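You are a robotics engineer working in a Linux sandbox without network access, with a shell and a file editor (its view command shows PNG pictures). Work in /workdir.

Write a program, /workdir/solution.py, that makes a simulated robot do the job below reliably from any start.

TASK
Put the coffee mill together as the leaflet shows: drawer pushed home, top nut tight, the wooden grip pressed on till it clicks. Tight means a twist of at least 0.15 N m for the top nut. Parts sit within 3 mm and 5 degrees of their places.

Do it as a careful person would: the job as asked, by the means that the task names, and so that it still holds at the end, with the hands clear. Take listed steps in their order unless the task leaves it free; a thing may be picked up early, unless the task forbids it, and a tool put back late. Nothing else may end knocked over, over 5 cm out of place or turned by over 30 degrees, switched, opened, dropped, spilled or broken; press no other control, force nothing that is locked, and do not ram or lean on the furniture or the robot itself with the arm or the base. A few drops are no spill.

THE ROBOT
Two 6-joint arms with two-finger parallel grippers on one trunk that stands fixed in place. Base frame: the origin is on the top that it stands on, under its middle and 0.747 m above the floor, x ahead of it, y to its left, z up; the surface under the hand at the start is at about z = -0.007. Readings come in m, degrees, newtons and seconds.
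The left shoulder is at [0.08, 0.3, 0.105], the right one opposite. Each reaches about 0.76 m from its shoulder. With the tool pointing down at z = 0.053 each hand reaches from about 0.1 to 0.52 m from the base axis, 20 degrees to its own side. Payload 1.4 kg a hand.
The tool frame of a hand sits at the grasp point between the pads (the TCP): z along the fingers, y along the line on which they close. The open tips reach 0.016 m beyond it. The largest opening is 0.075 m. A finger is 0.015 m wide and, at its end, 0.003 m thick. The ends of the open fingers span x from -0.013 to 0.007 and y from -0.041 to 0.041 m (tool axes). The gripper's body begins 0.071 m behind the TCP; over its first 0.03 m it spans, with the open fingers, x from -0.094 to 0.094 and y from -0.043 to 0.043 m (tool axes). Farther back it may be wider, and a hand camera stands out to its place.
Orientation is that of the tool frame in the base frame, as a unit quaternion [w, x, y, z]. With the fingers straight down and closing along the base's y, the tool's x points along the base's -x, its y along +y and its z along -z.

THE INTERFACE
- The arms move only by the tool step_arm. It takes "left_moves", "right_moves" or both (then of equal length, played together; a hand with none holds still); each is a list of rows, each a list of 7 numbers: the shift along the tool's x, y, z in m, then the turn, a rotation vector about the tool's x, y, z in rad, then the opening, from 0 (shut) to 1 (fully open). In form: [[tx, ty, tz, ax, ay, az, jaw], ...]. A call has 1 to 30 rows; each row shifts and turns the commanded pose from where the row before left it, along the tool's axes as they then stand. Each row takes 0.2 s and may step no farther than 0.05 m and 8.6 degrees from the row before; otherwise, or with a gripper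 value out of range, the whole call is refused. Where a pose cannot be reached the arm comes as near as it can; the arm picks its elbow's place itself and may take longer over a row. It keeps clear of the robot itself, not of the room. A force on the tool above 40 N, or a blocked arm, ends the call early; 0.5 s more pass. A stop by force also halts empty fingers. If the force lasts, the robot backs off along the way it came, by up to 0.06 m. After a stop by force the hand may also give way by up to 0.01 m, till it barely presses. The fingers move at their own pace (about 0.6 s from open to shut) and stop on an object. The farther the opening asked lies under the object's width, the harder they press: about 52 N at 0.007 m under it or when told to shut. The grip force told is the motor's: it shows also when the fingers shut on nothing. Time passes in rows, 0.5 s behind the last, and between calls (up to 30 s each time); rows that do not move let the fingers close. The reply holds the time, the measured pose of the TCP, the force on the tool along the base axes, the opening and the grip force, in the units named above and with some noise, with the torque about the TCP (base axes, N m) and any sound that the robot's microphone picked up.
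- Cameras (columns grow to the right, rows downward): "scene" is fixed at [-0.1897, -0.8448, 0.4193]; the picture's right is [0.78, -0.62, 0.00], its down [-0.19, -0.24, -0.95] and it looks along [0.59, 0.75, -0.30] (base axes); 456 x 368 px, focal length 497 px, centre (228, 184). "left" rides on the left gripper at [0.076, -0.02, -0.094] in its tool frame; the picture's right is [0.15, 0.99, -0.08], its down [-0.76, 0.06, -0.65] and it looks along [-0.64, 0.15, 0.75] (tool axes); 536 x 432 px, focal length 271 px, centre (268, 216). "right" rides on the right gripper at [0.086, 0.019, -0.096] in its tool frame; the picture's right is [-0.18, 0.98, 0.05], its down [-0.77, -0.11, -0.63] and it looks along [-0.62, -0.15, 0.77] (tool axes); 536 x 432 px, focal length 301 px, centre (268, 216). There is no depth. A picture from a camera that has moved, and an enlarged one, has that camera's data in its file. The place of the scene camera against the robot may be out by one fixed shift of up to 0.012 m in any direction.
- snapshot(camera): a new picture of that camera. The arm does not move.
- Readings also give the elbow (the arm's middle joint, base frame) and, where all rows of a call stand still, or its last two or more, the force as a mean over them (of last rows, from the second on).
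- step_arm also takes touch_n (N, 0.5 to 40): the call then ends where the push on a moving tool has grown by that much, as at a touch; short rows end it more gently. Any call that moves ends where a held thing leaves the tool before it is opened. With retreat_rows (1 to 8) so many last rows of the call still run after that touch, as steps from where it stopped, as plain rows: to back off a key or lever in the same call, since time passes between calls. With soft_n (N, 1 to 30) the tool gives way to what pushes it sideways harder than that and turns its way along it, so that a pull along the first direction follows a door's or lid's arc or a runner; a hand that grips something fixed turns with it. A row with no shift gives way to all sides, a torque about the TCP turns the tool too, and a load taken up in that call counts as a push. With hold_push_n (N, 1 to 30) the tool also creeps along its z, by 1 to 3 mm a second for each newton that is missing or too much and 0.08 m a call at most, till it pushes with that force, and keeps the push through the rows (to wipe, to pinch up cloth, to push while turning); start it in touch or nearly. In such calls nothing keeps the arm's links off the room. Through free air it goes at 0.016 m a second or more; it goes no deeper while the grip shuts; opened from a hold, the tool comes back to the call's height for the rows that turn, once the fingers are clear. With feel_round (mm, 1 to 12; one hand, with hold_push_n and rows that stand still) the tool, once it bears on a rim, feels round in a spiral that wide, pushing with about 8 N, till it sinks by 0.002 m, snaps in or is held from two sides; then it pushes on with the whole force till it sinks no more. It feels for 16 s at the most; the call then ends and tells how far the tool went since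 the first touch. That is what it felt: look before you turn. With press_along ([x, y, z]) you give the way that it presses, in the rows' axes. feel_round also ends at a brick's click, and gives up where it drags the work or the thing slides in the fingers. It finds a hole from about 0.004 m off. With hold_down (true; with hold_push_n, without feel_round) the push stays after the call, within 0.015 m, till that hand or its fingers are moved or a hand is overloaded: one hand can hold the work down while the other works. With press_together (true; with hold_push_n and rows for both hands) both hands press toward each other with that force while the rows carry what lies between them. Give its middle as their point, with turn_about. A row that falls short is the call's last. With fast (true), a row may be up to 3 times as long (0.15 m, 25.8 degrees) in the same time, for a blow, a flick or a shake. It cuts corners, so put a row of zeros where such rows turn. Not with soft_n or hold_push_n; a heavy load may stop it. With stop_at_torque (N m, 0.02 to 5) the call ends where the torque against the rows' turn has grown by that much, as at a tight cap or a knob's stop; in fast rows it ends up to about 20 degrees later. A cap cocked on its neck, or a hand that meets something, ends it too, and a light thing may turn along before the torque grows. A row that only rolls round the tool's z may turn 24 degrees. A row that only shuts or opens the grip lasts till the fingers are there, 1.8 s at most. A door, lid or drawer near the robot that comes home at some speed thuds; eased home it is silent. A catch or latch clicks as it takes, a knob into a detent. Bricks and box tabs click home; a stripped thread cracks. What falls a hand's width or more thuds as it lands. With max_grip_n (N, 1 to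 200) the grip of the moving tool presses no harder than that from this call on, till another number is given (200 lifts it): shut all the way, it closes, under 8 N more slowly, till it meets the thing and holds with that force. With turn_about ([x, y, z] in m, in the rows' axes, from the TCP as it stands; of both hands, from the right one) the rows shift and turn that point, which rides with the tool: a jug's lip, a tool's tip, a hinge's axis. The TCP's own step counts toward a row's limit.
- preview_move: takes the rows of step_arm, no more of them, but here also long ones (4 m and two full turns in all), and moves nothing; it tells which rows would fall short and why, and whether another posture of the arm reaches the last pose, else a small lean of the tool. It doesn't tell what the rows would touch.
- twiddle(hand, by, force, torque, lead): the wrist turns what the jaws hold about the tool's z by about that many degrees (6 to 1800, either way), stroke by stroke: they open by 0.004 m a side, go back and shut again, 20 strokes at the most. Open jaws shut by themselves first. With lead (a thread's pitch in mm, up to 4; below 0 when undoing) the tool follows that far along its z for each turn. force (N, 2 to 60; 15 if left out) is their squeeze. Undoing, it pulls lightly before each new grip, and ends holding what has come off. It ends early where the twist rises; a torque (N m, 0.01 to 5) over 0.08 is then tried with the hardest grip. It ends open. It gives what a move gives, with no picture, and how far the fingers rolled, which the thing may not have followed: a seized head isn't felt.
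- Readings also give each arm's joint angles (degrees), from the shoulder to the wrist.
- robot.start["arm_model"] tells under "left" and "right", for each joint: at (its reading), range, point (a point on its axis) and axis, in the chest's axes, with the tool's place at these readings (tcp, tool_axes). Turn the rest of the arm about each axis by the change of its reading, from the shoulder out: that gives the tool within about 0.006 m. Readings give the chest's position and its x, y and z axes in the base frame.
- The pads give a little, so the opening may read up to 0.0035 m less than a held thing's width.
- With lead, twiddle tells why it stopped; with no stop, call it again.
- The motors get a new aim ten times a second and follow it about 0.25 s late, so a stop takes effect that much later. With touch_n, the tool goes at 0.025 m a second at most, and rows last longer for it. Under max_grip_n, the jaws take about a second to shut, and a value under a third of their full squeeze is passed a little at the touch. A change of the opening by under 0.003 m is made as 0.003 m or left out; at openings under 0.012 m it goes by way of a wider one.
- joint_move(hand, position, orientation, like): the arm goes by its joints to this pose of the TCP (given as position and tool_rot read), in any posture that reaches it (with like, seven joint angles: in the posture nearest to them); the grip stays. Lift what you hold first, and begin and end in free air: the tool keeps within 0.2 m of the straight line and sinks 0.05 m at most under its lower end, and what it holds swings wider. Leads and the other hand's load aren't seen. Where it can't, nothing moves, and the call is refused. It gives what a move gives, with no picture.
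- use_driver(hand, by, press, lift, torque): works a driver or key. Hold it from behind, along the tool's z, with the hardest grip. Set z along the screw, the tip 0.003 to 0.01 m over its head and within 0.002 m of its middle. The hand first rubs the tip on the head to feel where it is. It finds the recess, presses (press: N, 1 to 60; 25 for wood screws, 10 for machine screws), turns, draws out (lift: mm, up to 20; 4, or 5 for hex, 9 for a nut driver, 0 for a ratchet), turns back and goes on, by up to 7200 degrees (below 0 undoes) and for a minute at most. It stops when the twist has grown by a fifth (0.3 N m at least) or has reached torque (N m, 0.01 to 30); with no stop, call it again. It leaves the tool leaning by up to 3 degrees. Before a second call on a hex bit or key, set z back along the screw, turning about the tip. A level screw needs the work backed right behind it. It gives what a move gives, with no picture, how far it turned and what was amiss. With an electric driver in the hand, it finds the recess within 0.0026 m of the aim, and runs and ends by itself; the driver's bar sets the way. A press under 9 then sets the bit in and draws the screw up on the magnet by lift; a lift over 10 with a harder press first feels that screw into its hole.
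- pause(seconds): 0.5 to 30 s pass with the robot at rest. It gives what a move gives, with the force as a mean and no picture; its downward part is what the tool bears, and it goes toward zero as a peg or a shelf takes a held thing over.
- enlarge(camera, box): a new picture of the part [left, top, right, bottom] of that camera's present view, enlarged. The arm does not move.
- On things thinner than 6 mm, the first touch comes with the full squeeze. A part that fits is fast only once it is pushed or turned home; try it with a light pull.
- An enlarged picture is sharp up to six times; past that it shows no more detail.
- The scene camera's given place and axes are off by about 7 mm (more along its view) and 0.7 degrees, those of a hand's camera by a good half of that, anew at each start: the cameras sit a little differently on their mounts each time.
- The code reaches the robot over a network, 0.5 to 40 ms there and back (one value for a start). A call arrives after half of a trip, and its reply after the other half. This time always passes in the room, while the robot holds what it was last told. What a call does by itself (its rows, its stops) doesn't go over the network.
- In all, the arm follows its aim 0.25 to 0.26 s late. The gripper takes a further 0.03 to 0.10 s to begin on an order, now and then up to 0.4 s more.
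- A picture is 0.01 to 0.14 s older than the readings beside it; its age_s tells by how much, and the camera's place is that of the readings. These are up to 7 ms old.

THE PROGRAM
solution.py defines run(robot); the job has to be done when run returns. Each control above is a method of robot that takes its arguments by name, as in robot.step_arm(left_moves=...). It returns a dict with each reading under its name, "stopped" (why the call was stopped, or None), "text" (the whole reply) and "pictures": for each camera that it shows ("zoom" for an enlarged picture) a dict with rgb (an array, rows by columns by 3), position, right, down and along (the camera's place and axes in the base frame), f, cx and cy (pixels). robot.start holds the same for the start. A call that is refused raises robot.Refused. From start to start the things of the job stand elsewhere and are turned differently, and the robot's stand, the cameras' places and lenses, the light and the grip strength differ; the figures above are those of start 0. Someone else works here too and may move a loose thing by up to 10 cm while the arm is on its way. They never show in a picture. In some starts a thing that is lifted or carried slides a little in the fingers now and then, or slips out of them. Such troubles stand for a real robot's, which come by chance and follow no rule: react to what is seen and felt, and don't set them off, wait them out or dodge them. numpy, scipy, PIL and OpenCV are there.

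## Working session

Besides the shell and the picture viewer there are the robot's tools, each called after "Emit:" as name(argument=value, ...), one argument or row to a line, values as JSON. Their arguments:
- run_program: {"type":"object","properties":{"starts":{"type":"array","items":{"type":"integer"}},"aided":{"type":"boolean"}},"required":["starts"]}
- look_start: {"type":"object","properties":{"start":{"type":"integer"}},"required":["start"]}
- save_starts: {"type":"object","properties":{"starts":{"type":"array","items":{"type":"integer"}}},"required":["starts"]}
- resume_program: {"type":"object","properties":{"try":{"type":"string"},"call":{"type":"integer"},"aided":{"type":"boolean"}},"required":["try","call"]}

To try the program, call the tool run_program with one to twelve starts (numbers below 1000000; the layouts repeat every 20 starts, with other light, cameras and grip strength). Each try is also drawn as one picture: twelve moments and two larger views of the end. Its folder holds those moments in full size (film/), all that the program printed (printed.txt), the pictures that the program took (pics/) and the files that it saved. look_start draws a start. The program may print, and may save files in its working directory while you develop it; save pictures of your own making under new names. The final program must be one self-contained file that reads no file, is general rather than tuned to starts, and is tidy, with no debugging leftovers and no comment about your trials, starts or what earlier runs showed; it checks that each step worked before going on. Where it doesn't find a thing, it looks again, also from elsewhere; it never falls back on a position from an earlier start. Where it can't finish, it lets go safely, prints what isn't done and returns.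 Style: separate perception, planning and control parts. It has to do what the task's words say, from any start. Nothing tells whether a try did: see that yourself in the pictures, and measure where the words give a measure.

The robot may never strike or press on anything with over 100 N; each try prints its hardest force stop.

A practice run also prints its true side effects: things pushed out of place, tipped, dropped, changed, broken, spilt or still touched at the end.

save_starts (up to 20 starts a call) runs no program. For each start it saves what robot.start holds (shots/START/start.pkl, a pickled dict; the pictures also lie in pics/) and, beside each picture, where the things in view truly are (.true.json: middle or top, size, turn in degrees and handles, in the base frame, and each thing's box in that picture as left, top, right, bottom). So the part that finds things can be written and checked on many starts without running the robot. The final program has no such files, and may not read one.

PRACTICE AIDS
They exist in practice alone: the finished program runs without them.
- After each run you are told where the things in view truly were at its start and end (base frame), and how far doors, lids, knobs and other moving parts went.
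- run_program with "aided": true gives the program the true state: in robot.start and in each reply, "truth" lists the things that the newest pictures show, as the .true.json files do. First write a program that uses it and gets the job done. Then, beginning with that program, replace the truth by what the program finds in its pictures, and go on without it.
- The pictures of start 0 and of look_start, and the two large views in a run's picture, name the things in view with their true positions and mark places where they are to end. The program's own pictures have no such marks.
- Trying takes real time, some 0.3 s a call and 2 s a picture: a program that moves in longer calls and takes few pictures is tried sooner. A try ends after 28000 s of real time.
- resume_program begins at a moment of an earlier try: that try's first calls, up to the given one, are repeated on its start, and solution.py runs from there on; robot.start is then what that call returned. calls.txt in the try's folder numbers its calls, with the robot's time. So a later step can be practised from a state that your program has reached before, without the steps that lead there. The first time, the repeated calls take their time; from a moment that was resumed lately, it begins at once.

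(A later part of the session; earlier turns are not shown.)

```bash
cd /workdir && cat src/64_handling.py
```

```text
# ---------------------------------------------------------------------------
# Control: looking for parts, taking them and letting them go
# ---------------------------------------------------------------------------

SURVEY = np.array([
    [0, 0, 80, 75, 0, 0], [40, -25, 100, 80, 15, 80], [35, -25, 110, 80, -50, 100], [5, -10, 105, 75, -40, 105],
    [5, -30, 115, 75, -60, 100], [-50, -20, 65, 80, -30, 105], [-65, -20, 110, 75, -60, 75], [-25, -10, 95, 45, 0, 0],
    [60, -15, 95, 75, 10, -65], [50, -20, 75, 80, -5, -105], [45, -35, 110, 75, -5, -110], [55, -30, 105, 80, 20, -90],
    [40, -10, 95, 75, 40, -95], [50, 15, 70, 75, 45, -105], [40, -5, 45, 75, 60, -105], [-5, 10, 75, 80, 50, -100],
    [-5, -15, 90, 80, 60, -100], [-20, -35, 110, 75, 50, -100], [-25, -25, 100, 80, 15, -105],
    [15, -35, 120, 80, 30, -105], [50, -35, 125, 65, 60, -90], [45, 0, 100, 40, 50, -100]]) * DEG
PARKED = np.array([5, -25, 90, 78, 0, 0]) * DEG


def mirrored(arm, q):
    """The left arm's joint angles, or their mirror image for the right arm."""
    sign = SIDES[arm.side]
    return q * [sign, 1, 1, 1, sign, sign]


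class Handler:
    """Moves the arms about the scene, and keeps the scene up to date."""

    def __init__(self, robot):
        self.rig, self.scene = Rig(robot), Scene()
        self.arms, self.parts = self.rig.arms, self.scene.parts
        self.planner = Planner(self.scene, self.arms)
        self.doubted = set()  # the parts that a glance has missed during this step, rightly or not

    def free_arms(self):
        return [arm for arm in self.arms if arm.load is None]

    def held_parts(self):
        return [self.scene.name_of(arm.load) for arm in self.arms if arm.load is not None]

    def loose_parts(self):
        """The parts that rest on the table by themselves."""
        return [name for name, body in self.parts.items() if body not in self.scene.stack
                and name not in self.held_parts() and body.skin()[:, 2].min() < 4 * MM]

    # Getting about

    def leave(self, arm):
        """Backs an arm out into free air. Empty fingers then shut as it sets off, unless something is between them."""
        self.rig.withdraw(arm)
        if arm.load is None and nearest(self.parts.values(), finger_balls(arm, arm.q, 0)) > 2 * MM:
            arm.opening = 0

    def go(self, arm, q, opening=0):
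        """Takes an arm to a posture, and there opens its empty fingers; the other arm makes way if it has to."""
        self.leave(arm)
        other = self.planner.other(arm)
        if apart(cover(arm, q, opening), cover(other, other.q, other.gap)) < 8 * MM:
            self.park(other)
        try:
            route = self.planner.route(arm, q)
        except Trouble:
            self.park(other)
            route = self.planner.route(arm, q, 8 * MM)
        self.rig.travel({arm: route})
        if arm.load is None and opening != arm.opening:
            self.rig.set_gap(arm, opening)

    def park(self, arm):
        self.leave(arm)
        self.rig.travel({arm: self.planner.route(arm, mirrored(arm, PARKED))})

    def enter(self, arm, way, opening=0):
        """Takes an arm to the beginning of a way in, which it will also leave by."""
        self.go(arm, arm.joints_at(way[0]), opening)
        arm.way = way

    def watch(self, arm, tools, points, elevation=25 * DEG):
        """Takes the other arm clear of this arm's way through some tool poses, to see the points from another side."""
        helper, q = self.planner.other(arm), arm.joints_at(tools)
        swept = np.vstack([*cover(arm, np.vstack([np.linspace(q[0], q[1], 6), q[2:]]), FULL_GAP), as_balls(points)])
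        own = unit((tools[-1] @ arm.calibration.mount)[:3, 3] - tools[-1, :3, 3])
        blockers = [*self.scene.stack, *gripper_bodies(tools[-1], 0.03)]
        self.go(helper, self.planner.viewpoint(helper, points, 0.27, elevation, lambda ways: -4 * (ways @ own) ** 2,
                                               blockers, swept))

    # Looking

    def survey(self):
        """Looks the table over with both hands' cameras, calibrates the arms, and finds the parts and all else."""
        rig, scene = self.rig, self.scene
        views = [rig.look(arm) for arm in self.arms]
        rig.travel({arm: [arm.joints_at(lifted(arm.tool, 0.035) @ turn(1, -4 * DEG))] for arm in self.arms})
        for count, q in enumerate(SURVEY):
            for arm in self.arms:
                arm.opening = FULL_GAP * (count < 2)
            rig.travel({arm: [mirrored(arm, q)] for arm in self.arms})
            views += [rig.look(arm) for arm in self.arms]
        points = calibrate(views)
        scene.lost, volume = set(LOOKS), EdgeVolume(views, WORK_AREA)
        for name in LOOKS:
            if name in scene.lost and (found := scene.search(name, volume)):
                scene.put(name, found[0])
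        if len(scene.parts) < 3:
            raise Trouble("the mill's parts aren't on the table")
        points = apply(scene.level(views, [arm.calibration for arm in self.arms]), points)
        scene.room = Room(views, points, list(self.parts.values()))

    def find_lost(self):
        """Looks for the lost parts: where they may have dropped in, around where they were, and all over the table."""
        scene, missed = self.scene, set(self.scene.lost)
        for look in (self.look_in_seat, self.look_around, self.look_everywhere):
            for name in LOOKS:
                if name in scene.lost and (name in self.parts or look == self.look_everywhere):
                    look(name)
        scene.room.admit([self.parts[name] for name in missed if self.parts[name] not in scene.stack[1:]])

    def look_in_seat(self, name):
        body = self.parts[name]
        for seat in seats_for(name, self.parts):
            last_seen, body.pose = body.pose, seat
            if refit_fallen(self.scene, name, self.close_up(all_round(body), 0.24, 35 * DEG)):
                self.scene.lost.discard(name)
                self.scene.stack += [body] * in_place(name, self.parts)
                return
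            body.pose = last_seen

    def look_around(self, name):
        spot, views = self.parts[name].middle() * [1, 1, 0.3], []
        for arm in self.arms:
            self.park(arm)
        for arm in self.free_arms():
            for way in apply(turn(2, heading(arm.shoulder - spot) + np.array([-1.4, 0, 1.4])), [1, 0, 0]):
                posture = self.planner.viewpoint(arm, [spot], 0.33, 55 * DEG, lambda ways: 5 * ways @ way, floor=0.16)
                self.go(arm, posture)
                views.append(self.rig.look(arm))
            self.park(arm)
        self.pick_out(EdgeVolume(views, spot[:2] + [[-0.2], [0.2]]))

    def look_everywhere(self, name):
        self.pick_out(self.overview())
        if name in self.scene.lost:
            raise Trouble(f"can't find the {name}")

    def review(self):
        """Looks whether the loose parts are still where they were, and notes where those are that have gone."""
        scene, volume = self.scene, self.overview()
        for name in self.loose_parts():
            before = [(thing, thing.pose) for thing in (*self.parts.values(), *volume.views)]
            views = nearest_views(volume.views, self.parts[name].middle(), 6)
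            if len(views) > 1 and not refit_standing(scene, name, views):
                scene.lose(name)
            restore(before)
        self.pick_out(volume)
        scene.lost.clear()

    def overview(self):
        views = []
        for arm in self.free_arms():
            postures = mirrored(arm, SURVEY)
            for q in postures[self.planner.clearance(arm, postures, 0) > 25 * MM]:
                self.go(arm, q)
                views.append(self.rig.look(arm))
            self.park(arm)
        return EdgeVolume(views, WORK_AREA)

    def pick_out(self, volume):
        """Searches some pictures for the lost parts, and takes a closer look at each find."""
        dbg_mark(self, volume)  #DBG
        for name in LOOKS:
            if name in self.scene.lost:
                any(self.examine(name, suspect) for suspect in self.scene.suspects(name, volume))

    def examine(self, name, suspect):
        """Takes a close look at what may be a lost part; tells whether it is."""
        last_seen = [(body, body.pose) for body in self.parts.values()]
        self.scene.put(name, suspect)
        with contextlib.suppress(Trouble):
            views = self.close_up(self.parts[name].corners(1.8), 0.3, 50 * DEG, floor=0.16)
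            dbg_mark(self, views)  #DBG
            if refit_tumbled(self.scene, name, views):
                return True
        restore(last_seen)
        self.scene.lose(name)
        return False

    def close_up(self, points, distance, elevation, floor=0.06):
        for arm in self.free_arms():
            self.go(arm, self.planner.viewpoint(arm, points, distance, elevation, None, self.scene.stack, floor=floor))
        return self.views(self.free_arms()[0], points)

    def views(self, arm, points):
        """Close pictures of some points from this arm's camera, and from the other one if it sees them."""
        other = self.planner.other(arm)
        views = [self.rig.look(a, points) for a in (arm, other) if a is arm or self.rig.sees(a, points)]
        for view, onlooker in zip(views, (other, arm)):
            view.others = gripper_bodies(onlooker.tool, onlooker.gap)
        return views

    def glance(self):
        """Looks whether the loose parts that are in plain view are still where they were."""
        for arm in self.arms:
            view, other = self.rig.look(arm), self.planner.other(arm)
            view.others = gripper_bodies(other.tool, other.gap)
            for name in sorted(set(self.loose_parts()) - self.doubted):
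                sight_line = as_balls(np.linspace(view.pose[:3, 3], self.parts[name].middle(), 20))
                if apart(sight_line, arm_balls(other, other.q)) > 0 and is_gone(self.scene, name, view):
                    self.doubted.add(name)
                    raise self.scene.lose(name)

    def confirm(self, arm, name):
        """Checks that a part on the table is still where it was, and refines its pose."""
        body = self.parts[name]
        before, points = body.skin(), np.vstack([member.corners() for member in self.scene.group(name)])
        if not refit_standing(self.scene, name, self.views(arm, points)):
            raise self.scene.lose(name)
        if norm(body.skin() - before, axis=1).max() > 8 * MM:
            raise Trouble(f"the {name} has shifted")

    def sight(self, arm, focus=(), onlooker=None):
        """Refines how the held part sits in the hand and, with points to focus on there, where the mill is."""
        name = self.scene.name_of(arm.load)
        views = self.views(onlooker or arm, np.vstack([arm.load.corners(), *focus]))
        seen = refit_held(self.scene, name, apply(arm.tool, PAD), views, len(focus) > 0)
        arm.hold = inverse(arm.tool) @ arm.load.pose
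        if not seen:
            raise Trouble(f"the {name} doesn't show in the hand as it should")

    # Taking and letting go

    def take(self, name, transfer):
        rig, arm, body = self.rig, transfer.arm, self.parts[name]
        dbg("take", name, arm.side, transfer.cost, arm.joints_at(np.concatenate([[body.pose], transfer.stations[[0, -1]]]) @ transfer.grasp).ravel() / DEG)  #DBG
        tool = body.pose @ transfer.grasp
        away = hover(body, tool)
        self.enter(arm, way_to(tool, away), opening_for(transfer.width))
        self.confirm(arm, name)
        self.glance()
        tool = shift(away - 5 * MM * unit(away)) @ body.pose @ transfer.grasp
        rig.trim(arm, tool, apply(tool, PAD), spread(2, 4, 2, 2))
        rig.slide(arm, shift(3 * MM * unit(away)) @ body.pose @ transfer.grasp)
        self.confirm(arm, name)
        self.close_on(arm, name, body.pose @ transfer.grasp, transfer.width)
        arm.weight, arm.way = WEIGHTS.get(name, 0.0), way_to(arm.way[-1], norm(away) * UP)
        rig.withdraw(arm)
        self.sight(arm)

    def close_on(self, arm, name, tool, width):
        pad = apply(tool, PAD)
        self.rig.trim(arm, tool, pad, spread(1.2, 1.2, 1, 1))
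        self.rig.set_gap(arm, 0)
        dbg("gap", arm.gap / MM, width / MM)  #DBG
        if not max(width - 4.5 * MM, 1 * MM) < arm.gap < width + 3 * MM:
            raise Trouble(f"the fingers missed the {name}")
        arm.load, arm.hold, arm.girth = self.parts[name], inverse(arm.tool) @ self.parts[name].pose, arm.gap
        arm.hold[1, 3] -= apply(inverse(arm.tool), pad)[1]

    def fetch(self, name, transfer, focus, elevation=25 * DEG):
        """Brings a part to the first station of its transfer, while the other camera watches some points."""
        arm, body = transfer.arm, self.parts[name]
        self.watch(arm, np.concatenate([[body.pose], transfer.stations]) @ transfer.grasp, focus, elevation)
        if self.rig.sees(self.planner.other(arm), self.parts["mill"].corners()) and arm.load is not self.parts["mill"]:
            self.confirm(self.planner.other(arm), "mill")
        if arm.load is None:
            self.take(name, transfer)
        self.enter(arm, transfer.stations @ inverse(arm.hold))

    def bring(self, arm, pose, point, tolerance, tries=12, on_arc=False):
        """Trims the held part to a pose; the tolerance holds at a point (mm) of the part."""
        return self.rig.trim(arm, pose @ inverse(arm.hold), arm.load.at(pose).point(point), tolerance, tries, on_arc)

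    def release(self, arm):
        arm.weight = 0.0
        self.rig.relax(arm)
        arm.unload()
        self.rig.set_gap(arm, opening_for(arm.gap - 4 * MM))

    def carry(self, name, transfer):
        """Moves a part to another place on the table."""
        arm, body, place = transfer.arm, self.parts[name], transfer.stations[-1]
        self.fetch(name, transfer, body.at(place).corners(), 40 * DEG)
        with contextlib.suppress(Trouble):
            self.sight(arm)
        self.rig.slide(arm, lifted(place, 9 * MM) @ inverse(arm.hold))
        self.bring(arm, lifted(place, 7 * MM), (0, 0, 0), spread(3, 3, 1.5, 2))
        self.rig.slide(arm, lifted(place, -3 * MM) @ inverse(arm.hold), 3 * MM)
        self.release(arm)
        body.pose = settled(body.at(aligned(body.pose, place[:3, 2])))
        if not lying(body):
            self.scene.fallen.discard(name)
        arm.way = way_to(arm.way[-1], 28 * MM * unit(hover(body, arm.tool)))
        self.rig.withdraw(arm)
        self.confirm(arm, name)

    def hand_over(self, name, handover):
        """Picks a part up with one hand, and takes it from there with the other."""
        rig, body, giver = self.rig, self.parts[name], handover.give.arm
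        taker = self.planner.other(giver)
        dbg("TEXT", "handover", giver.side, handover.cost, handover.give.stations[-1][:3, 3] / MM)  #DBG
        self.fetch(name, handover.give, body.corners(), 40 * DEG)
        rig.slide(giver, giver.way[-1])
        self.enter(taker, body.pose @ handover.way, opening_for(handover.width))
        self.sight(giver, onlooker=taker)
        rig.slide(taker, body.pose @ lifted(handover.way[0], -5 * MM))
        rig.slide(taker, body.pose @ lifted(handover.way[-1], 3 * MM))
        self.sight(giver, onlooker=taker)
        self.close_on(taker, name, body.pose @ handover.way[-1], handover.width)
        taker.weight, taker.way = giver.weight, []
        self.release(giver)
        rig.withdraw(giver)
        self.sight(taker)

    def recover(self):
        """Brings the arms back into free air after something went wrong, and notes what they have lost."""
        with contextlib.suppress(Slip):
            self.rig.relax(*self.arms)
        for arm in sorted(self.arms, key=Arm.has_slipped, reverse=True):
            width = max(arm.gap, arm.girth)
            if arm.has_slipped():
                self.scene.lose(self.scene.name_of(arm.load))
                arm.load.pose = settled(arm.load)
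                arm.unload()
            if arm.load is None and arm.gap > arm.opening + 2 * MM:
                self.rig.set_gap(arm, opening_for(width - 4 * MM))
            self.rig.withdraw(arm)
        for arm in self.arms:
            if apart(*(cover(each, each.q, each.gap) for each in self.arms)) < 30 * MM:
                with contextlib.suppress(Trouble):
                    self.park(arm)
```

```bash
cd /workdir && cat src/42_tracking.py; cat dev/harness.py
```

```text
# ---------------------------------------------------------------------------
# Perception: close looks
#
# The first view is that of the working hand. Its camera stays fixed in a fit,
# so that all poses come out as that arm sees them.
# ---------------------------------------------------------------------------

SPINDLE = ("shaft", "collar", "crank", "nut", "grip")  # the parts that turn together


def lugs(x, y, z):
    return (np.abs(x) > 21) & (np.abs(y) < 4)


def lug_scan(name, within=90):
    return {"yaws": np.arange(-within, within + 1, 15) * DEG, "where": lugs} if name == "ring" else {}


def flats(x, y, z):
    return (z > 118.6) & (z < 129.8)


def crank_end(x, y, z):
    return x > 30


def all_round(body):
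    """Points around the room that a body takes up as it turns about its axis."""
    return apply(body.pose @ turn(2, ALL_ROUND[::3]) @ inverse(body.pose), body.corners(1.2)).reshape(-1, 3)


def yaw_spread(name, degrees):
    return 0 if name in ROUND else degrees


def refit_standing(scene, name, views, least=0.0):
    """Refines the pose of a part on the table, with all that goes with it; returns the fit if it is there."""
    body, group = scene.parts[name], scene.group(name)
    doubt = spread(2.5, 0.6, 0, 4 if lying(body) else yaw_spread(name, 3))
    freedoms = [Freedom(group, doubt + spread(0, 1, 3, 0) * (name in scene.fallen), body.middle())]
    bodies = [body]
    if name == "shaft" and len(group) > 1:
        bodies = group
        freedoms.append(Freedom([body], spread(0.5, 0.5, 1.2, 0)))
    freedoms += camera_freedoms(views[1:])
    return best_fit(bodies, views, freedoms, scene.parts.values(), max(least, LOOKS[name].support), **lug_scan(name))


def rest_turns(name, pose):
    """The ways in which a part that seems to have some pose may truly be turned."""
    for tip in RESTS[name] * (len(RESTS[name]) > 1):
        if name in LONG_AXES:
            yaws = heading(pose[:3, LONG_AXES[name]]) + LONG_AXES[name] * np.pi / 2 + BOTH_WAYS
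        else:
            yaws = heading(pose[:3, 2]) + (ALL_ROUND[::3] if tip % 180 else ALL_ROUND[:1])
        yield from turn(2, yaws) @ turn(LONG_AXES.get(name, 1), tip * DEG)


def refit_tumbled(scene, name, views):
    """Fits a part that has been found again, whichever way up it may rest there; tells whether it is there."""
    body = scene.parts[name]
    found, cameras = copy.copy(body), [(view, view.pose) for view in views]
    guesses, floor = [found.pose], max([0, *(ledge for ledge in scene.ledges() if ledge < found.middle()[2])])
    for model in map(body.at, rest_turns(name, found.pose)):
        guesses.append(shift((found.middle() - model.middle()) * [1, 1, 0]) @ settled(model, floor))
    best, best_score = [(body, found.pose)], 0
    for guess in guesses:
        body.pose = guess
        fit = refit_standing(scene, name, views, LOOKS[name].proof)
        off_floor = abs((body.pose - settled(body, floor))[2, 3]) / MM
        dbg("tumbled", name, lean(body.pose) / DEG, fit and fit.support(), off_floor, level=3)  #DBG
        if fit and (score := fit.support() - 0.03 * max(off_floor - 1.5, 0)) > best_score:
            best, best_score = fit.poses(), score
        restore(cameras)
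    restore(best)
    return best_score > 0


def is_gone(scene, name, view):
    """Whether a picture plainly shows a part's place on the table, and the part isn't there."""
    body = copy.copy(scene.parts[name])
    others = [other for other in scene.parts.values() if other is not scene.parts[name]]
    pixels, depth = view.project(body.corners())
    if not (view.contains(pixels).all() and 0 < depth.mean() < 0.55):
        return False
    if len(outline(body, view, others + view.gripper() + view.others).rows) <= 0.7 * len(outline(body, view).rows):
        return False
    fit = Fit([body], [view], [Freedom([body], spread(3, 1, 0, yaw_spread(name, 3)), body.middle())], others).run()
    dbg("glance", name, view.side, fit.support(), level=3)  #DBG
    return fit.support() < 0.55 * LOOKS[name].support


def stack_freedoms(scene, stack, pivot):
    """How the mill may be off with all that is on it, and how its shaft may lean and turn."""
    freedoms = [Freedom(stack, spread(1.5, 1, 0, 0.7), pivot)]
    spindle = [scene.parts[name] for name in SPINDLE if scene.parts[name] in stack]
    if spindle:
        held_upright = scene.parts["hopper"] in stack
        freedoms.append(Freedom(spindle, spread(0.3, 0.2, 0.3 if held_upright else 1.5, 2.5 * held_upright)))
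    return freedoms


def check_mill(scene, fit):
    """Counts the mill as lost if a fit of a part together with it holds for that part alone."""
    if fit is not None and max(map(fit.support, fit.bodies[1:]), default=1) < 0.33:
        raise scene.lose("mill")


def refit_held(scene, name, pad, views, over_mill):
    """Refines how a part sits in the hand and, over the mill, where that is; tells whether all of it shows."""
    held, under = scene.parts[name], scene.stack if over_mill else []
    freedoms = [Freedom([held], spread(1.2, 1.2, 2, yaw_spread(name, 2)), pad)]
    if over_mill:
        freedoms += stack_freedoms(scene, under, pad)
    slides = np.arange(0, max(held.skin()[:, 2].max() - pad[2], 1 * MM), 8 * MM)
    fit = best_fit([held, *under], views, freedoms + camera_freedoms(views[1:]), scene.parts.values(),
                   LOOKS[name].support - 0.05, drops=slides, **lug_scan(name, 30))
    check_mill(scene, fit)
    if fit is not None and over_mill and name == "grip":
        return fit.support(scene.parts["crank"], crank_end) > 0.3
    return fit is not None and fit.support() > 0.3


def refit_mounted(scene, name, views, yaws=(), where=None, margin=-0.08):
    """Refines the pose of a part on the mill against the parts under it; returns the fit if it is there."""
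    body = scene.parts[name]
    under = [other for other in scene.stack if other is not body]
    freedoms = [Freedom([body], spread(1, 1.5, 2, yaw_spread(name, 4))), *stack_freedoms(scene, [*under, body], None),
                *camera_freedoms(views[1:])]
    return best_fit([body, *under], views, freedoms, (), LOOKS[name].support + margin, yaws, where)


def refit_flats(scene, views):
    """Finds how the shaft is turned; tells whether it is there."""
    shaft, yaws = scene.parts["shaft"], np.arange(0, 60, 6) * DEG
    return refit_mounted(scene, "shaft", views) and best_fit(
        [shaft], views, [Freedom([shaft], spread(0.15, 0.15, 0, 3))], scene.stack, 0.3, yaws, flats)


def refit_crank(scene, views):
    """Finds which way the crank on the mill points; tells whether it is there."""
    fit = refit_mounted(scene, "crank", views, ALL_ROUND, crank_end)
    return fit is not None and fit.support(scene.parts["crank"], crank_end) > 0.4


def refit_finished(scene, views):
    """Finds how the finished mill's spindle is turned, and where it stands in its play; tells whether it shows."""
    crank, nut, hopper, lid = (scene.parts[name] for name in ("crank", "nut", "hopper", "lid"))
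    spindle = [scene.parts[name] for name in SPINDLE]
    freedoms = [Freedom(spindle, spread(0.7, 0.5, 0.5, 4), nut.middle()), Freedom(scene.stack, spread(1.5, 1, 0, 0.7)),
                Freedom([hopper, lid, *spindle], spread(1.5, 0.5, 0, 0)), *camera_freedoms(views[1:])]
    bodies = sorted(scene.stack, key=lambda body: body is not crank)
    fit = best_fit(bodies, views, freedoms, (), LOOKS["crank"].support - 0.08, ALL_ROUND, crank_end)
    return fit is not None and fit.support(crank, crank_end) > 0.4


def refit_fallen(scene, name, views):
    """Fits a part that may have dropped into its seat, or nearly; tells whether it is there."""
    if len(scene.group(name)) > 1:
        return refit_standing(scene, name, views, LOOKS[name].proof)
    if name == "crank":
        return refit_crank(scene, views)
    return refit_mounted(scene, name, views, **lug_scan(name), margin=0.05)
"""dev only: logging, overlays, checkpoints"""
import sys,os,pickle,time,traceback,copy,glob
import lib,draw,aid
from lib import *
np.set_printoptions(precision=1,suppress=True,linewidth=200)
P=None; LOG=None
class Proxy:
    def __init__(s,robot,n=0): s.r=robot; s.n=n; s.start=robot.start; s.Refused=robot.Refused; s.truth={}; s.t=0; s.last=robot.start; s.note(robot.start)
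    def note(s,r):
        s.t=r.get('t',s.t)
        for t in r.get('truth',[]):
            o=s.truth.get(t['name'])
            if o and LOG and t['name'] in aid.NAMES.values() and o['foot_top_z'][0]<.012 and abs(t['foot_top_z'][0]-o['foot_top_z'][0])<.0015 and abs(t['foot_top_z'][0]-s.truth.get('mill body',t)['foot_top_z'][0])<.002 and norm(np.subtract(t['centre'],o['centre']))>.012: dbg('MOVED',t['name'],o['centre'],t['centre'],o['yaw'],t['yaw'])
            elif o and LOG and t['name'] in aid.NAMES.values() and t['name'] not in BUSY and o['foot_top_z'][0]<.012 and (norm(np.subtract(t['centre'],o['centre']))>.0025 or abs(wrap(t['yaw']-o['yaw'],360))>4): dbg('NUDGED',t['name'],'%.0fmm %.0fdeg'%(norm(np.subtract(t['centre'],o['centre']))/MM,wrap(t['yaw']-o['yaw'],360)))
            s.truth[t['name'] if t['name'] not in('tube cap','leaflet') else (t['name'],*np.round(t['centre'],2))]=t
    def __getattr__(s,name):
        if name.startswith('__'): raise AttributeError(name)
        def f(**k):
            s.n+=1
            r=getattr(s.r,name)(**k); s.note(r); s.last=r
            odd=[l for l in r['text'].split('\n') if l.strip() and not l.startswith(('t:','left_','right_','chest','truth','left joints allow','right joints allow','stops so far','force stops'))]
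            if name not in('snapshot','enlarge') and odd and odd!=['Done.']: dbg('TEXT',' | '.join(odd)[:400],level=2)
            return r
        return f
NFIT=[0]; KEEP=os.environ.get('KEEP',1)
def fmt(x): return '%.2f'%x if isinstance(x,(float,np.floating)) else str(x)
BUSY=[]
def dbg(*a,level=1):
    if a[0]=='take': BUSY[:]=[aid.NAMES[a[1]]]
    line='%d %.0fs '%(P.n,P.t)+' '.join(map(fmt,a))
    LOG.write(line+'\n'); LOG.flush()
    if level<1: print(line)
def dbg_state(rig,paths):
    for arm,p in paths.items():
        r=rig.reply; T=arm.tool
        dbg('  ',arm.side[0],'at',T[:3,3]/MM,'miss',(T[:3,3]-arm.pose_at(p[-1])[:3,3])/MM,'dq',(arm.q-p[-1])/DEG,''.join('-0+'[int(s)+1] for s in arm.sense),'F',np.array(r[arm.side+'_ft_force']),'gap %.1f'%(arm.gap/MM),level=3)
def name_of(b): return next((n for n,s in SHAPES.items() if s is b.shape),'x')
def dbg_fit(fit):
    NFIT[0]+=1; tag='f%04d_%d_%s'%(P.n,NFIT[0],'_'.join(name_of(b) for b in fit.bodies[:2]))
    dbg('fit',tag,' '.join('%s %.2f'%(name_of(b),fit.support(b)) for b in fit.bodies),'|',*[(fit.state*fit.spread)[6*k:6*k+6]/[MM,MM,MM,DEG,DEG,DEG] for k in range(min(4,len(fit.freedoms)))],level=2)
    if len(fit.views)<=5:
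        cv2.imwrite(tag+'.jpg',draw.pack([draw.overlay(fit,v) for v in fit.views],1700)[...,::-1],[cv2.IMWRITE_JPEG_QUALITY,90])
class Pk(pickle.Pickler):
    def persistent_id(s,o):
        if isinstance(o,Proxy): return 'robot'
        if isinstance(o,Shape): return next((n for n,x in SHAPES.items() if x is o),None)
class Un(pickle.Unpickler):
    def persistent_load(s,i): return P if i=='robot' else SHAPES[i]
def _vs(self): return {**self.__dict__,'cache':{}}
lib.View.__getstate__=_vs
def dbg_mark(job,name):
    if not isinstance(name,str):
        job.volume=name; Pk(open('vol_%04d.pkl'%P.n,'wb')).dump((job,P.truth,{})); del job.volume; return
    dbg('MARK',name,level=1); job.count=getattr(job,'count',-1)+1 if job.title==name else 0; job.title=name
    Pk(open('ck_%04d.pkl'%P.n,'wb')).dump((job,P.truth,{k:v for k,v in P.start.items()}))
def rel(name,ref='mill'):
    """true pose of a part against the mill, from the truth (mm, deg)"""
    if not P.truth: return ''
    t,m=P.truth[aid.NAMES[name]],P.truth[aid.NAMES[ref]]; M=aid.truth_body(ref,m,m['size'][2]/.103)
    return 'TRUE %s c=%s yaw %.0f tilt %.0f z %s'%(name,apply(inverse(M.pose),t['centre'])/MM,wrap(t['yaw']-m['yaw'],360),t.get('tilt',0),(np.array(t['foot_top_z'])-m['foot_top_z'][0])/MM)
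def begin(robot,resume=None):
    global P,LOG
    P=Proxy(robot,resume[1] if resume else 0); LOG=open('log.txt','w')
    lib.dbg,lib.dbg_fit,lib.dbg_state,lib.dbg_mark,lib.dbg_true=dbg,dbg_fit,dbg_state,dbg_mark,rel
    if not hasattr(lib,'_patched'): draw.patch(lib); lib._patched=1
    if resume:
        job,P.truth,P.start=Un(open(glob.glob('/workdir/runs/%03d*/ck_%04d.pkl'%resume if isinstance(resume[0],int) else '/workdir/runs/%s/ck_%04d.pkl'%resume)[0],'rb')).load()
        return P,job
    return P,None
```

```bash
cd /workdir && R=runs/085_start203; ls $R/pics | sed -n '1,6p;1700,1710p'; cat $R/pics/$(ls $R/pics | grep json | sed -n 300p); echo; python3 - <<'E'
import itertools
L=[l.split() for l in open('/workdir/runs/085_start203/calls.txt')]
out=[]
for k,g in itertools.groupby(L,key=lambda l:l[3]):
    g=list(g); 
    if int(g[0][0])>780 and int(g[0][0])<1700: out.append('%s@%s:%s%s'%(g[0][0],g[0][1].split('.')[0],k[:2],len(g)))
print(' '.join(out))
E
```

```text
000_left.json
000_left.png
000_right.json
000_right.png
000_scene.json
000_scene.png
953_zoom.png
956_zoom.json
956_zoom.png
957_zoom.json
957_zoom.png
963_zoom.json
963_zoom.png
984_zoom.json
984_zoom.png
985_zoom.json
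985_zoom.png
{"position": [0.1305, -0.1304, 0.1701], "right": [0.1949, 0.6498, -0.7347], "down": [0.3588, 0.6499, 0.67], "along": [0.9128, -0.3942, -0.1064], "f": 1432.6, "cx": -131.4, "cy": 788.8, "age_s": 0.045}
781@1089:st1 782@1089:sn1 783@1092:st1 784@1092:sn1 785@1095:st1 786@1095:sn1 787@1098:st1 788@1098:sn1 789@1100:st1 790@1100:sn1 791@1104:st1 792@1104:sn1 793@1107:st1 794@1107:sn1 795@1113:st1 796@1113:sn1 797@1120:st2 799@1121:sn1 800@1123:st1 801@1123:sn1 802@1125:st1 803@1125:sn1 804@1127:st1 805@1127:sn1 806@1129:st1 807@1129:sn1 808@1131:st1 809@1131:sn1 810@1135:st1 811@1135:sn1 812@1138:st1 813@1138:sn1 814@1140:st1 815@1140:sn1 816@1142:st1 817@1142:sn1 818@1144:st1 819@1145:sn1 820@1147:st1 821@1147:sn1 822@1149:st1 823@1149:sn1 824@1152:st1 825@1152:sn1 826@1158:st2 828@1164:sn1 829@1167:st1 830@1167:sn1 831@1171:st1 832@1171:sn1 833@1174:st1 834@1174:sn1 835@1175:st1 836@1175:sn1 837@1180:st1 838@1180:sn1 839@1182:st1 840@1182:sn1 841@1189:st1 842@1189:sn1 843@1195:st2 845@1196:sn1 846@1199:st1 847@1199:sn1 848@1201:st1 849@1201:sn1 850@1203:st1 851@1203:sn1 852@1205:st1 853@1205:sn1 854@1207:st1 855@1207:sn1 856@1210:st1 857@1210:sn1 858@1214:st1 859@1214:sn1 860@1216:st1 861@1216:sn1 862@1218:st1 863@1218:sn1 864@1220:st1 865@1220:sn1 866@1222:st1 867@1222:sn1 868@1225:st1 869@1225:sn1 870@1227:st1 871@1227:sn1 872@1234:st4 876@1271:en2 878@1300:st3 881@1308:sn1 882@1312:st1 883@1312:sn1 884@1316:st1 885@1316:sn1 886@1320:st2 888@1325:sn1 889@1328:st1 890@1328:sn1 891@1332:st1 892@1332:sn1 893@1337:st3 896@1373:en2 898@1380:st2 900@1391:en2 902@1405:st4 906@1413:en1 907@1414:st20 927@1450:en2 929@1465:st25 954@1513:en2 956@1516:st27 983@1565:en2 985@1569:st29 1014@1620:en2 1016@1623:st26 1042@1672:en2 1044@1676:st25 1069@1717:en2 1071@1722:st19 1090@1751:en2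 1092@1755:st15 1107@1777:en2 1109@1780:st18 1127@1808:en2 1129@1812:st18 1147@1840:en2 1149@1844:st9 1158@1855:en2 1160@1857:st4 1164@1865:en4 1168@1881:st2 1170@1882:en2 1172@1916:st4 1176@1928:en2 1178@1928:sn2 1180@1929:st2 1182@1931:en2 1184@1932:st3 1187@1936:en2 1189@1938:st1 1190@1938:en1 1191@1939:st5 1196@1944:en2 1198@1962:st4 1202@1973:en2 1204@1973:sn2 1206@1974:st2 1208@1976:en2 1210@1977:st6 1216@1983:en1 1217@1985:st1 1218@1985:en1 1219@1987:st6 1225@1992:en2 1227@2015:st3 1230@2017:en2 1232@2017:sn2 1234@2018:st2 1236@2020:en2 1238@2021:st4 1242@2025:en2 1244@2026:st1 1245@2026:en2 1247@2028:st6 1253@2034:en2 1255@2035:st3 1258@2042:en2 1260@2076:st3 1263@2082:en2 1265@2082:sn2 1267@2084:st1 1268@2084:en2 1270@2085:st4 1274@2089:en2 1276@2090:st1 1277@2090:en2 1279@2092:st6 1285@2098:en2 1287@2119:st3 1290@2121:en2 1292@2121:sn2 1294@2122:st2 1296@2124:en2 1298@2125:st3 1301@2128:en2 1303@2129:st1 1304@2129:en2 1306@2131:st6 1312@2137:en2 1314@2153:st3 1317@2156:en2 1319@2156:sn2 1321@2158:st1 1322@2158:en2 1324@2159:st5 1329@2164:en2 1331@2165:st1 1332@2165:en2 1334@2166:st6 1340@2172:en2 1342@2174:st3 1345@2183:en2 1347@2217:st3 1350@2224:en2 1352@2224:sn2 1354@2225:st2 1356@2227:en2 1358@2228:st3 1361@2231:en2 1363@2232:st1 1364@2232:en2 1366@2234:st6 1372@2239:en2 1374@2261:st3 1377@2265:en2 1379@2265:sn2 1381@2266:st2 1383@2268:en2 1385@2269:st3 1388@2272:en2 1390@2273:st1 1391@2273:en2 1393@2275:st6 1399@2280:en2 1401@2299:st3 1404@2301:en2 1406@2301:sn2 1408@2302:st2 1410@2304:en2 1412@2305:st3 1415@2308:en2 1417@2309:st1 1418@2309:en2 1420@2311:st6 1426@2316:en2 1428@2318:st2 1430@2324:sn1 1431@2326:st1 1432@2326:sn1 1433@2330:st1 1434@2330:sn1 1435@2333:st1 1436@2333:sn1 1437@2335:st1 1438@2335:sn1 1439@2339:st1 1440@2339:sn1 1441@2341:st1 1442@2342:sn1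 1443@2348:st1 1444@2348:sn1 1445@2355:st2 1447@2355:sn1 1448@2358:st1 1449@2358:sn1 1450@2360:st1 1451@2360:sn1 1452@2362:st1 1453@2362:sn1 1454@2364:st1 1455@2364:sn1 1456@2366:st1 1457@2366:sn1 1458@2370:st1 1459@2370:sn1 1460@2373:st1 1461@2373:sn1 1462@2375:st1 1463@2375:sn1 1464@2377:st1 1465@2377:sn1 1466@2379:st1 1467@2379:sn1 1468@2382:st1 1469@2382:sn1 1470@2384:st1 1471@2384:sn1 1472@2387:st1 1473@2387:sn1 1474@2393:st2 1476@2398:sn1 1477@2401:st1 1478@2401:sn1 1479@2405:st1 1480@2405:sn1 1481@2407:st1 1482@2407:sn1 1483@2409:st1 1484@2409:sn1 1485@2413:st1 1486@2413:sn1 1487@2416:st1 1488@2416:sn1 1489@2422:st1 1490@2422:sn1 1491@2428:st2 1493@2429:sn1 1494@2432:st1 1495@2432:sn1 1496@2434:st1 1497@2434:sn1 1498@2436:st1 1499@2436:sn1 1500@2438:st1 1501@2438:sn1 1502@2440:st1 1503@2440:sn1 1504@2443:st1 1505@2443:sn1 1506@2447:st1 1507@2447:sn1 1508@2449:st1 1509@2449:sn1 1510@2451:st1 1511@2451:sn1 1512@2453:st1 1513@2453:sn1 1514@2456:st1 1515@2456:sn1 1516@2458:st1 1517@2458:sn1 1518@2460:st1 1519@2460:sn1 1520@2467:st3 1523@2472:en2 1525@2506:st3 1528@2513:en2 1530@2513:sn2 1532@2514:st2 1534@2516:en2 1536@2517:st5 1541@2522:en2 1543@2523:st1 1544@2523:en2 1546@2525:st6 1552@2530:en2 1554@2549:st3 1557@2552:en2 1559@2552:sn2 1561@2554:st2 1563@2555:en2 1565@2556:st4 1569@2560:en2 1571@2561:st1 1572@2561:en2 1574@2563:st6 1580@2569:en2 1582@2590:st3 1585@2592:en2 1587@2592:sn2 1589@2593:st2 1591@2595:en2 1593@2596:st4 1597@2600:en2 1599@2601:st1 1600@2602:en2 1602@2603:st6 1608@2609:en2 1610@2610:st3 1613@2617:en2 1615@2650:st3 1618@2655:en2 1620@2655:sn2 1622@2656:st2 1624@2658:en2 1626@2659:st8 1634@2667:en2 1636@2668:st1 1637@2669:en2 1639@2670:st6 1645@2676:en2 1647@2694:st3 1650@2696:en2 1652@2696:sn2 1654@2697:st2 1656@2699:en2 1658@2700:st3 1661@2703:en2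 1663@2705:st1 1664@2705:en2 1666@2706:st5 1671@2711:en2 1673@2733:st1 1674@2733:en1 1675@2740:st3 1678@2745:en2 1680@2745:sn2 1682@2746:st2 1684@2748:en2 1686@2749:st5 1691@2754:en2 1693@2755:st1 1694@2755:en2 1696@2757:st6
```

```bash
cd /workdir && cat src/40_scene.py
```

```text
# ---------------------------------------------------------------------------
# Perception: the scene
# ---------------------------------------------------------------------------

@dataclass
class Looks:
    """How a part shows in the pictures."""
    support: float  # the share of its edges that the pictures have to confirm
    proof: float  # and the share in close-ups, where it is found anew
    period: int = 1  # the turn (degrees) after which its outline is much the same
    twins: int = 1  # how many turns are easily taken for each other
    tint: tuple = None


LOOKS = {  # in the order in which they are looked for
    "mill": Looks(0.38, 0.48, 90, 4),
    "hopper": Looks(0.33, 0.45),
    "lid": Looks(0.48, 0.58),
    "drawer": Looks(0.42, 0.55, 360, 2),
    "crank": Looks(0.42, 0.55, 360, 2, (-1.35, -0.04, -0.12)),
    "collar": Looks(0.42, 0.55, tint=(-0.35, 0.15, 0.7)),
    "holder": Looks(0.55, 0.65, 90, tint=(-0.3, 0.13, 0.16)),
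    "grip": Looks(0.55, 0.65, 360, 2, (-0.4, 0.26, 0.36)),
    "nut": Looks(0.45, 0.55, tint=(-0.25, 0.17, 0.72)),
    "ring": Looks(0.34, 0.5, 180, tint=(-1.05, 0, 0)),
    "shaft": Looks(0.4, 0.44, 360)}
RESTS = {name: [0] for name in LOOKS} | {  # how far (degrees) each part may lie tipped, the likeliest first
    "grip": [77, 0], "shaft": [95], "nut": [0, 90, 180], "collar": [0, 90], "ring": [0, 90, 180],
    "hopper": [0, 80, 180], "lid": [0, 180], "crank": [0, 95, -95], "drawer": [0, 90, -90, 180]}
LONG_AXES = {"crank": 0, "drawer": 1}  # about which these roll over
LEANS = {name: [18, 36, 58] for name in LOOKS} | {  # and how far when it has fallen against something
    "drawer": [17, -17, 34, -34], "crank": [15, -15, 30, -30], "shaft": [79, 111, 62, 128], "grip": [100]}
ROLLING = ("grip", "nut", "collar", "ring")
LEDGES = {"mill": (90, 41), "lid": (8.7, 19)}  # mm; how high these may rest on the mill, and how near to its shaft
TINT_SPREAD = np.array([0.35, 0.08, 0.16])
SHAFT_IN_HOLDER = 6.3 * MM


def settled(body, floor=0.0):
    """The body's pose, raised or lowered till it rests on the table, or at some other height."""
    edges = body.shape.edges * body.scale
    return lifted(body.pose, floor - (apply(body.pose, edges[:, :3])[:, 2] - edges[:, 13]).min())


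def lying(body):
    return abs(body.pose[2, 2]) < 0.8


def yaw_on(mill, pose):
    return heading((inverse(mill.pose) @ pose)[..., :3, 0])


def doorway(x, y, z):
    return (np.abs(x) < 31) & (y < -43) & (z > 14) & (z < 50)


class Scene:
    """Where the parts are, in a frame whose z = 0 is the table."""

    def __init__(self):
        self.parts = {}
        self.room = None
        self.stack = []  # the mill and the parts that are on it
        self.lost = set()  # the names of the parts that aren't where they were last seen
        self.fallen = set()  # and of those that may not rest flat on the table

    def name_of(self, body):
        return next(name for name, part in self.parts.items() if part is body)

    def group(self, name):
        """A part, and those that go wherever it goes."""
        if name == "mill" and self.stack:
            return self.stack
        if name in ("holder", "shaft") and "shaft" in self.parts:
            holder, shaft = self.parts["holder"], self.parts["shaft"]
            if holder.distance(shaft.point([(0, 0, 5)]))[0] < -8 * MM:
                return [holder, shaft] if name == "holder" else [shaft, holder]
        return [self.parts[name]] if name in self.parts else []

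    def put(self, name, found):
        """Takes note of where a part has been found."""
        motion = found.pose @ inverse(self.parts.setdefault(name, found).pose)
        for body in self.group(name)[:1 if name == "shaft" else None]:
            body.pose = motion @ body.pose
        self.lost.discard(name)
        if name == "mill" and not self.stack:
            self.stack.append(found)
        if name == "holder" and "shaft" not in self.parts:
            self.put("shaft", Body(SHAPES["shaft"], lifted(found.pose, SHAFT_IN_HOLDER), found.scale))

    def lose(self, name):
        self.lost.add(self.name_of(self.group(name)[-1]) if name == "shaft" else name)
        self.fallen |= self.lost - {"mill", "holder"}
        if self.parts[name] in self.stack[1:]:
            self.stack.remove(self.parts[name])
        return Trouble(f"the {name} isn't where it was")

    def others(self, name):
        """The parts that are known to be where they are, but for one and those that go with it."""
        return [body for other, body in self.parts.items() if body not in self.group(name) and other not in self.lost]

    def ledges(self):
        return {self.parts[name].point((0, 0, height))[2]: radius * MM for name, (height, radius) in LEDGES.items()
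                if self.parts.get(name) in self.stack}

    def model(self, name, tip=0, axis=0, floor=0.0):
        """A part at rest, tipped by so many degrees."""
        body = Body(SHAPES[name], turn(axis, tip * DEG), self.parts["mill"].scale if "mill" in self.parts else 1.0)
        return body.at(settled(body, floor))

    def search(self, name, volume, floor=0.0):
        """The matches for a part that lies on the table, or on a ledge at some height; the best first."""
        looks, bodies, scores = LOOKS[name], [], []
        fallen = name in self.fallen
        leans = itertools.product(LEANS[name] * fallen, (0, 1) if name in LONG_AXES else (0,))
        for tip, axis in [*itertools.product(RESTS[name], [LONG_AXES.get(name, 0)]), *leans]:
            if max(scores, default=0) > looks.support + 0.2 * (name in self.parts or name == "grip"):
                break
            model = self.model(name, tip, axis, floor)
            step = 3 * MM / norm(model.corners()[0] - model.middle())
            for pose in volume.candidates(model, np.arange(0, (360 if tip % 180 else looks.period) * DEG, step)):
                for body, score in self.matches(name, model.at(pose), volume.views):
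                    bodies.append(body)
                    scores.append(score - 0.03 * (tip != RESTS[name][0]) - 0.04 * (tip not in RESTS[name]))
        best = peaks(scores, np.array([body.middle() for body in bodies]), 0.03, 3, looks.support - 0.06 * fallen)
        dbg("search", name, *[np.r_[scores[k] * 100, bodies[k].middle() / MM, lean(bodies[k].pose) / DEG] for k in best])  #DBG
        return [bodies[k] for k in best]

    def suspects(self, name, volume):
        """The poses at which a closer look for a lost part is worth while; first those where the table was bare."""
        found, model = self.search(name, volume), self.model(name, RESTS[name][0])
        if name not in ROLLING:
            return found
        spots = self.room.strangers(volume.views, self.others(name), volume.area)
        first = [next((body for body in found if norm((body.middle() - spot)[:2]) < 20 * MM),
                      model.at(shift((spot - model.middle()) * [1, 1, 0]) @ model.pose)) for spot in spots]
        perched = []
        for height, radius in self.ledges().items():
            axis = self.parts["mill"].pose[:2, 3]
            some = self.search(name, EdgeVolume(volume.views, axis + [[-0.06], [0.06]]), height)
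            perched += [body for body in some if norm(body.middle()[:2] - axis) > radius][:1]
        return list(dict.fromkeys(first[:1] + found[:1] + perched + first + found))

    def matches(self, name, guess, views):
        """Fits a part from a guess at its pose, in each of the turns that look alike; yields it with its score."""
        looks, group, others, middle = LOOKS[name], self.group(name), self.others(name), guess.middle()
        views = nearest_views(views, middle, 20 if name == "mill" else 9)
        fallen = name in self.fallen
        if len(views) < 2 or any(other.distance(guess.skin()).min() < -(1.5 + 5 * fallen) * MM
                                 or norm(other.middle() - middle) < 12 * MM for other in others):
            return
        in_clutter = self.room is not None and self.room.distance(middle * [[1, 1, 0]])[0] < 0
        odd = norm((tint(guess, views) - looks.tint) / TINT_SPREAD) if looks.tint and middle[2] < 0.06 else 0
        twins = 2 if lying(guess) else looks.twins
        for yaw in np.arange(twins if odd < 7 else 0) * 2 * np.pi / twins:
            body = guess.at(about(middle, turn(2, yaw)) @ guess.pose)
            bodies = [body] + [rider.at(body.pose @ inverse(group[0].pose) @ rider.pose) for rider in group[1:]]
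            freedom = Freedom(bodies, spread(3, 2, 4 * fallen, 5 * (lying(guess) or looks.period > 1)), middle)
            try:
                fit = Fit(bodies, views, [freedom], others, 0.015 * ("mill" not in self.parts)).run()
            except Trouble:
                continue
            score = fit.support(body if name == "holder" else None) - 0.06 * max(odd - 2, 0) - 0.1 * in_clutter
            if name == "mill" and len(bodies) > 1:
                score -= 0.1 * abs(wrap(yaw_on(group[0], body.pose)))
            elif name == "mill":
                confirmed, visible = fit.tally(where=doorway)
                score += 0.3 * (confirmed - 0.35 * visible) / (visible + 40)
            dbg("candidate", name, middle / MM, lean(body.pose) / DEG, fit.support(), score, level=3)  #DBG
            yield body, score

    def level(self, views, calibrations):
        """Fits the table's plane and the parts' common scale, and makes that plane z = 0."""
        bodies = [body for name, body in self.parts.items() if name != "shaft"]
        height = np.median([(body.pose - settled(body))[2, 3] for body in bodies])
        table = Body(None, shift([0.3, 0, height]))
        for body in bodies:
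            body.pose = lifted(settled(body), height)
        freedoms = [Freedom([table, *bodies], spread(0, 2, 0.4, 0))]
        freedoms += [Freedom([body], spread(1.5, 0, 0, 1.5)) for body in bodies]
        for _ in range(2):
            Fit(bodies, views, freedoms, scale_spread=0.015).run(search=False)
        change = shift([0.3, 0, 0]) @ inverse(table.pose)
        for thing in (*bodies, *views):
            thing.pose = change @ thing.pose
        if "shaft" in self.parts:
            holder, shaft = self.parts["holder"], self.parts["shaft"]
            shaft.pose, shaft.scale = lifted(holder.pose, SHAFT_IN_HOLDER), holder.scale
        for calibration in calibrations:
            calibration.told_base = change @ calibration.told_base
        dbg("level", to_twist(table.pose)[2:] / [MM, DEG, DEG, DEG], "scale %.4f" % bodies[0].scale)  #DBG
        return change
```

```bash
cd /workdir && R=runs/085_start203; python3 - <<'E'
import itertools
L=[l.split() for l in open('/workdir/runs/085_start203/calls.txt')]
out=[]
for k,g in itertools.groupby(L,key=lambda l:l[3]):
    g=list(g); 
    if int(g[0][0])>690 and int(g[0][0])<790: out.append('%s@%s:%s%s'%(g[0][0],g[0][1].split('.')[0],k[:2],len(g)))
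print(' '.join(out))
E
ls $R/pics/*zoom.png | sed 's/.*\///;s/_.*//' | sort -n | awk '$1>700 && $1<1260' | tr '\n' ' '
```

```text
693@904:en2 695@905:st3 698@908:en2 700@911:st1 701@911:en2 703@913:st3 706@918:en2 708@918:sn2 710@919:st2 712@921:en2 714@922:st3 717@925:en2 719@930:st1 720@930:en2 722@931:st1 723@931:en2 725@933:st14 739@945:en2 741@947:st3 744@949:en2 746@952:st3 749@956:en2 751@971:st3 754@973:en2 756@992:st3 759@1001:sn1 760@1004:st1 761@1004:sn1 762@1008:st1 763@1008:sn1 764@1013:st2 766@1018:sn1 767@1022:st1 768@1022:sn1 769@1025:st1 770@1025:sn1 771@1030:st3 774@1069:en2 776@1075:st3 779@1083:en2 781@1089:st1 782@1089:sn1 783@1092:st1 784@1092:sn1 785@1095:st1 786@1095:sn1 787@1098:st1 788@1098:sn1 789@1100:st1
702 703 705 706 709 713 717 719 720 724 725 742 743 747 748 750 751 755 756 761 762 766 767 769 770 772 773 789 790 794 795 799 800 804 805 826 827 831 832 931 932 952 953 956 957 963 984 985 1012 1013 1042 1043 1073 1074 1102 1103 1129 1130 1151 1152 1168 1169 1188 1189 1209 1210 1220 1221 1226 1227 1228 1229 1232 1233 1239 1240 1245 1246 1250 1251 1253 1259 
```

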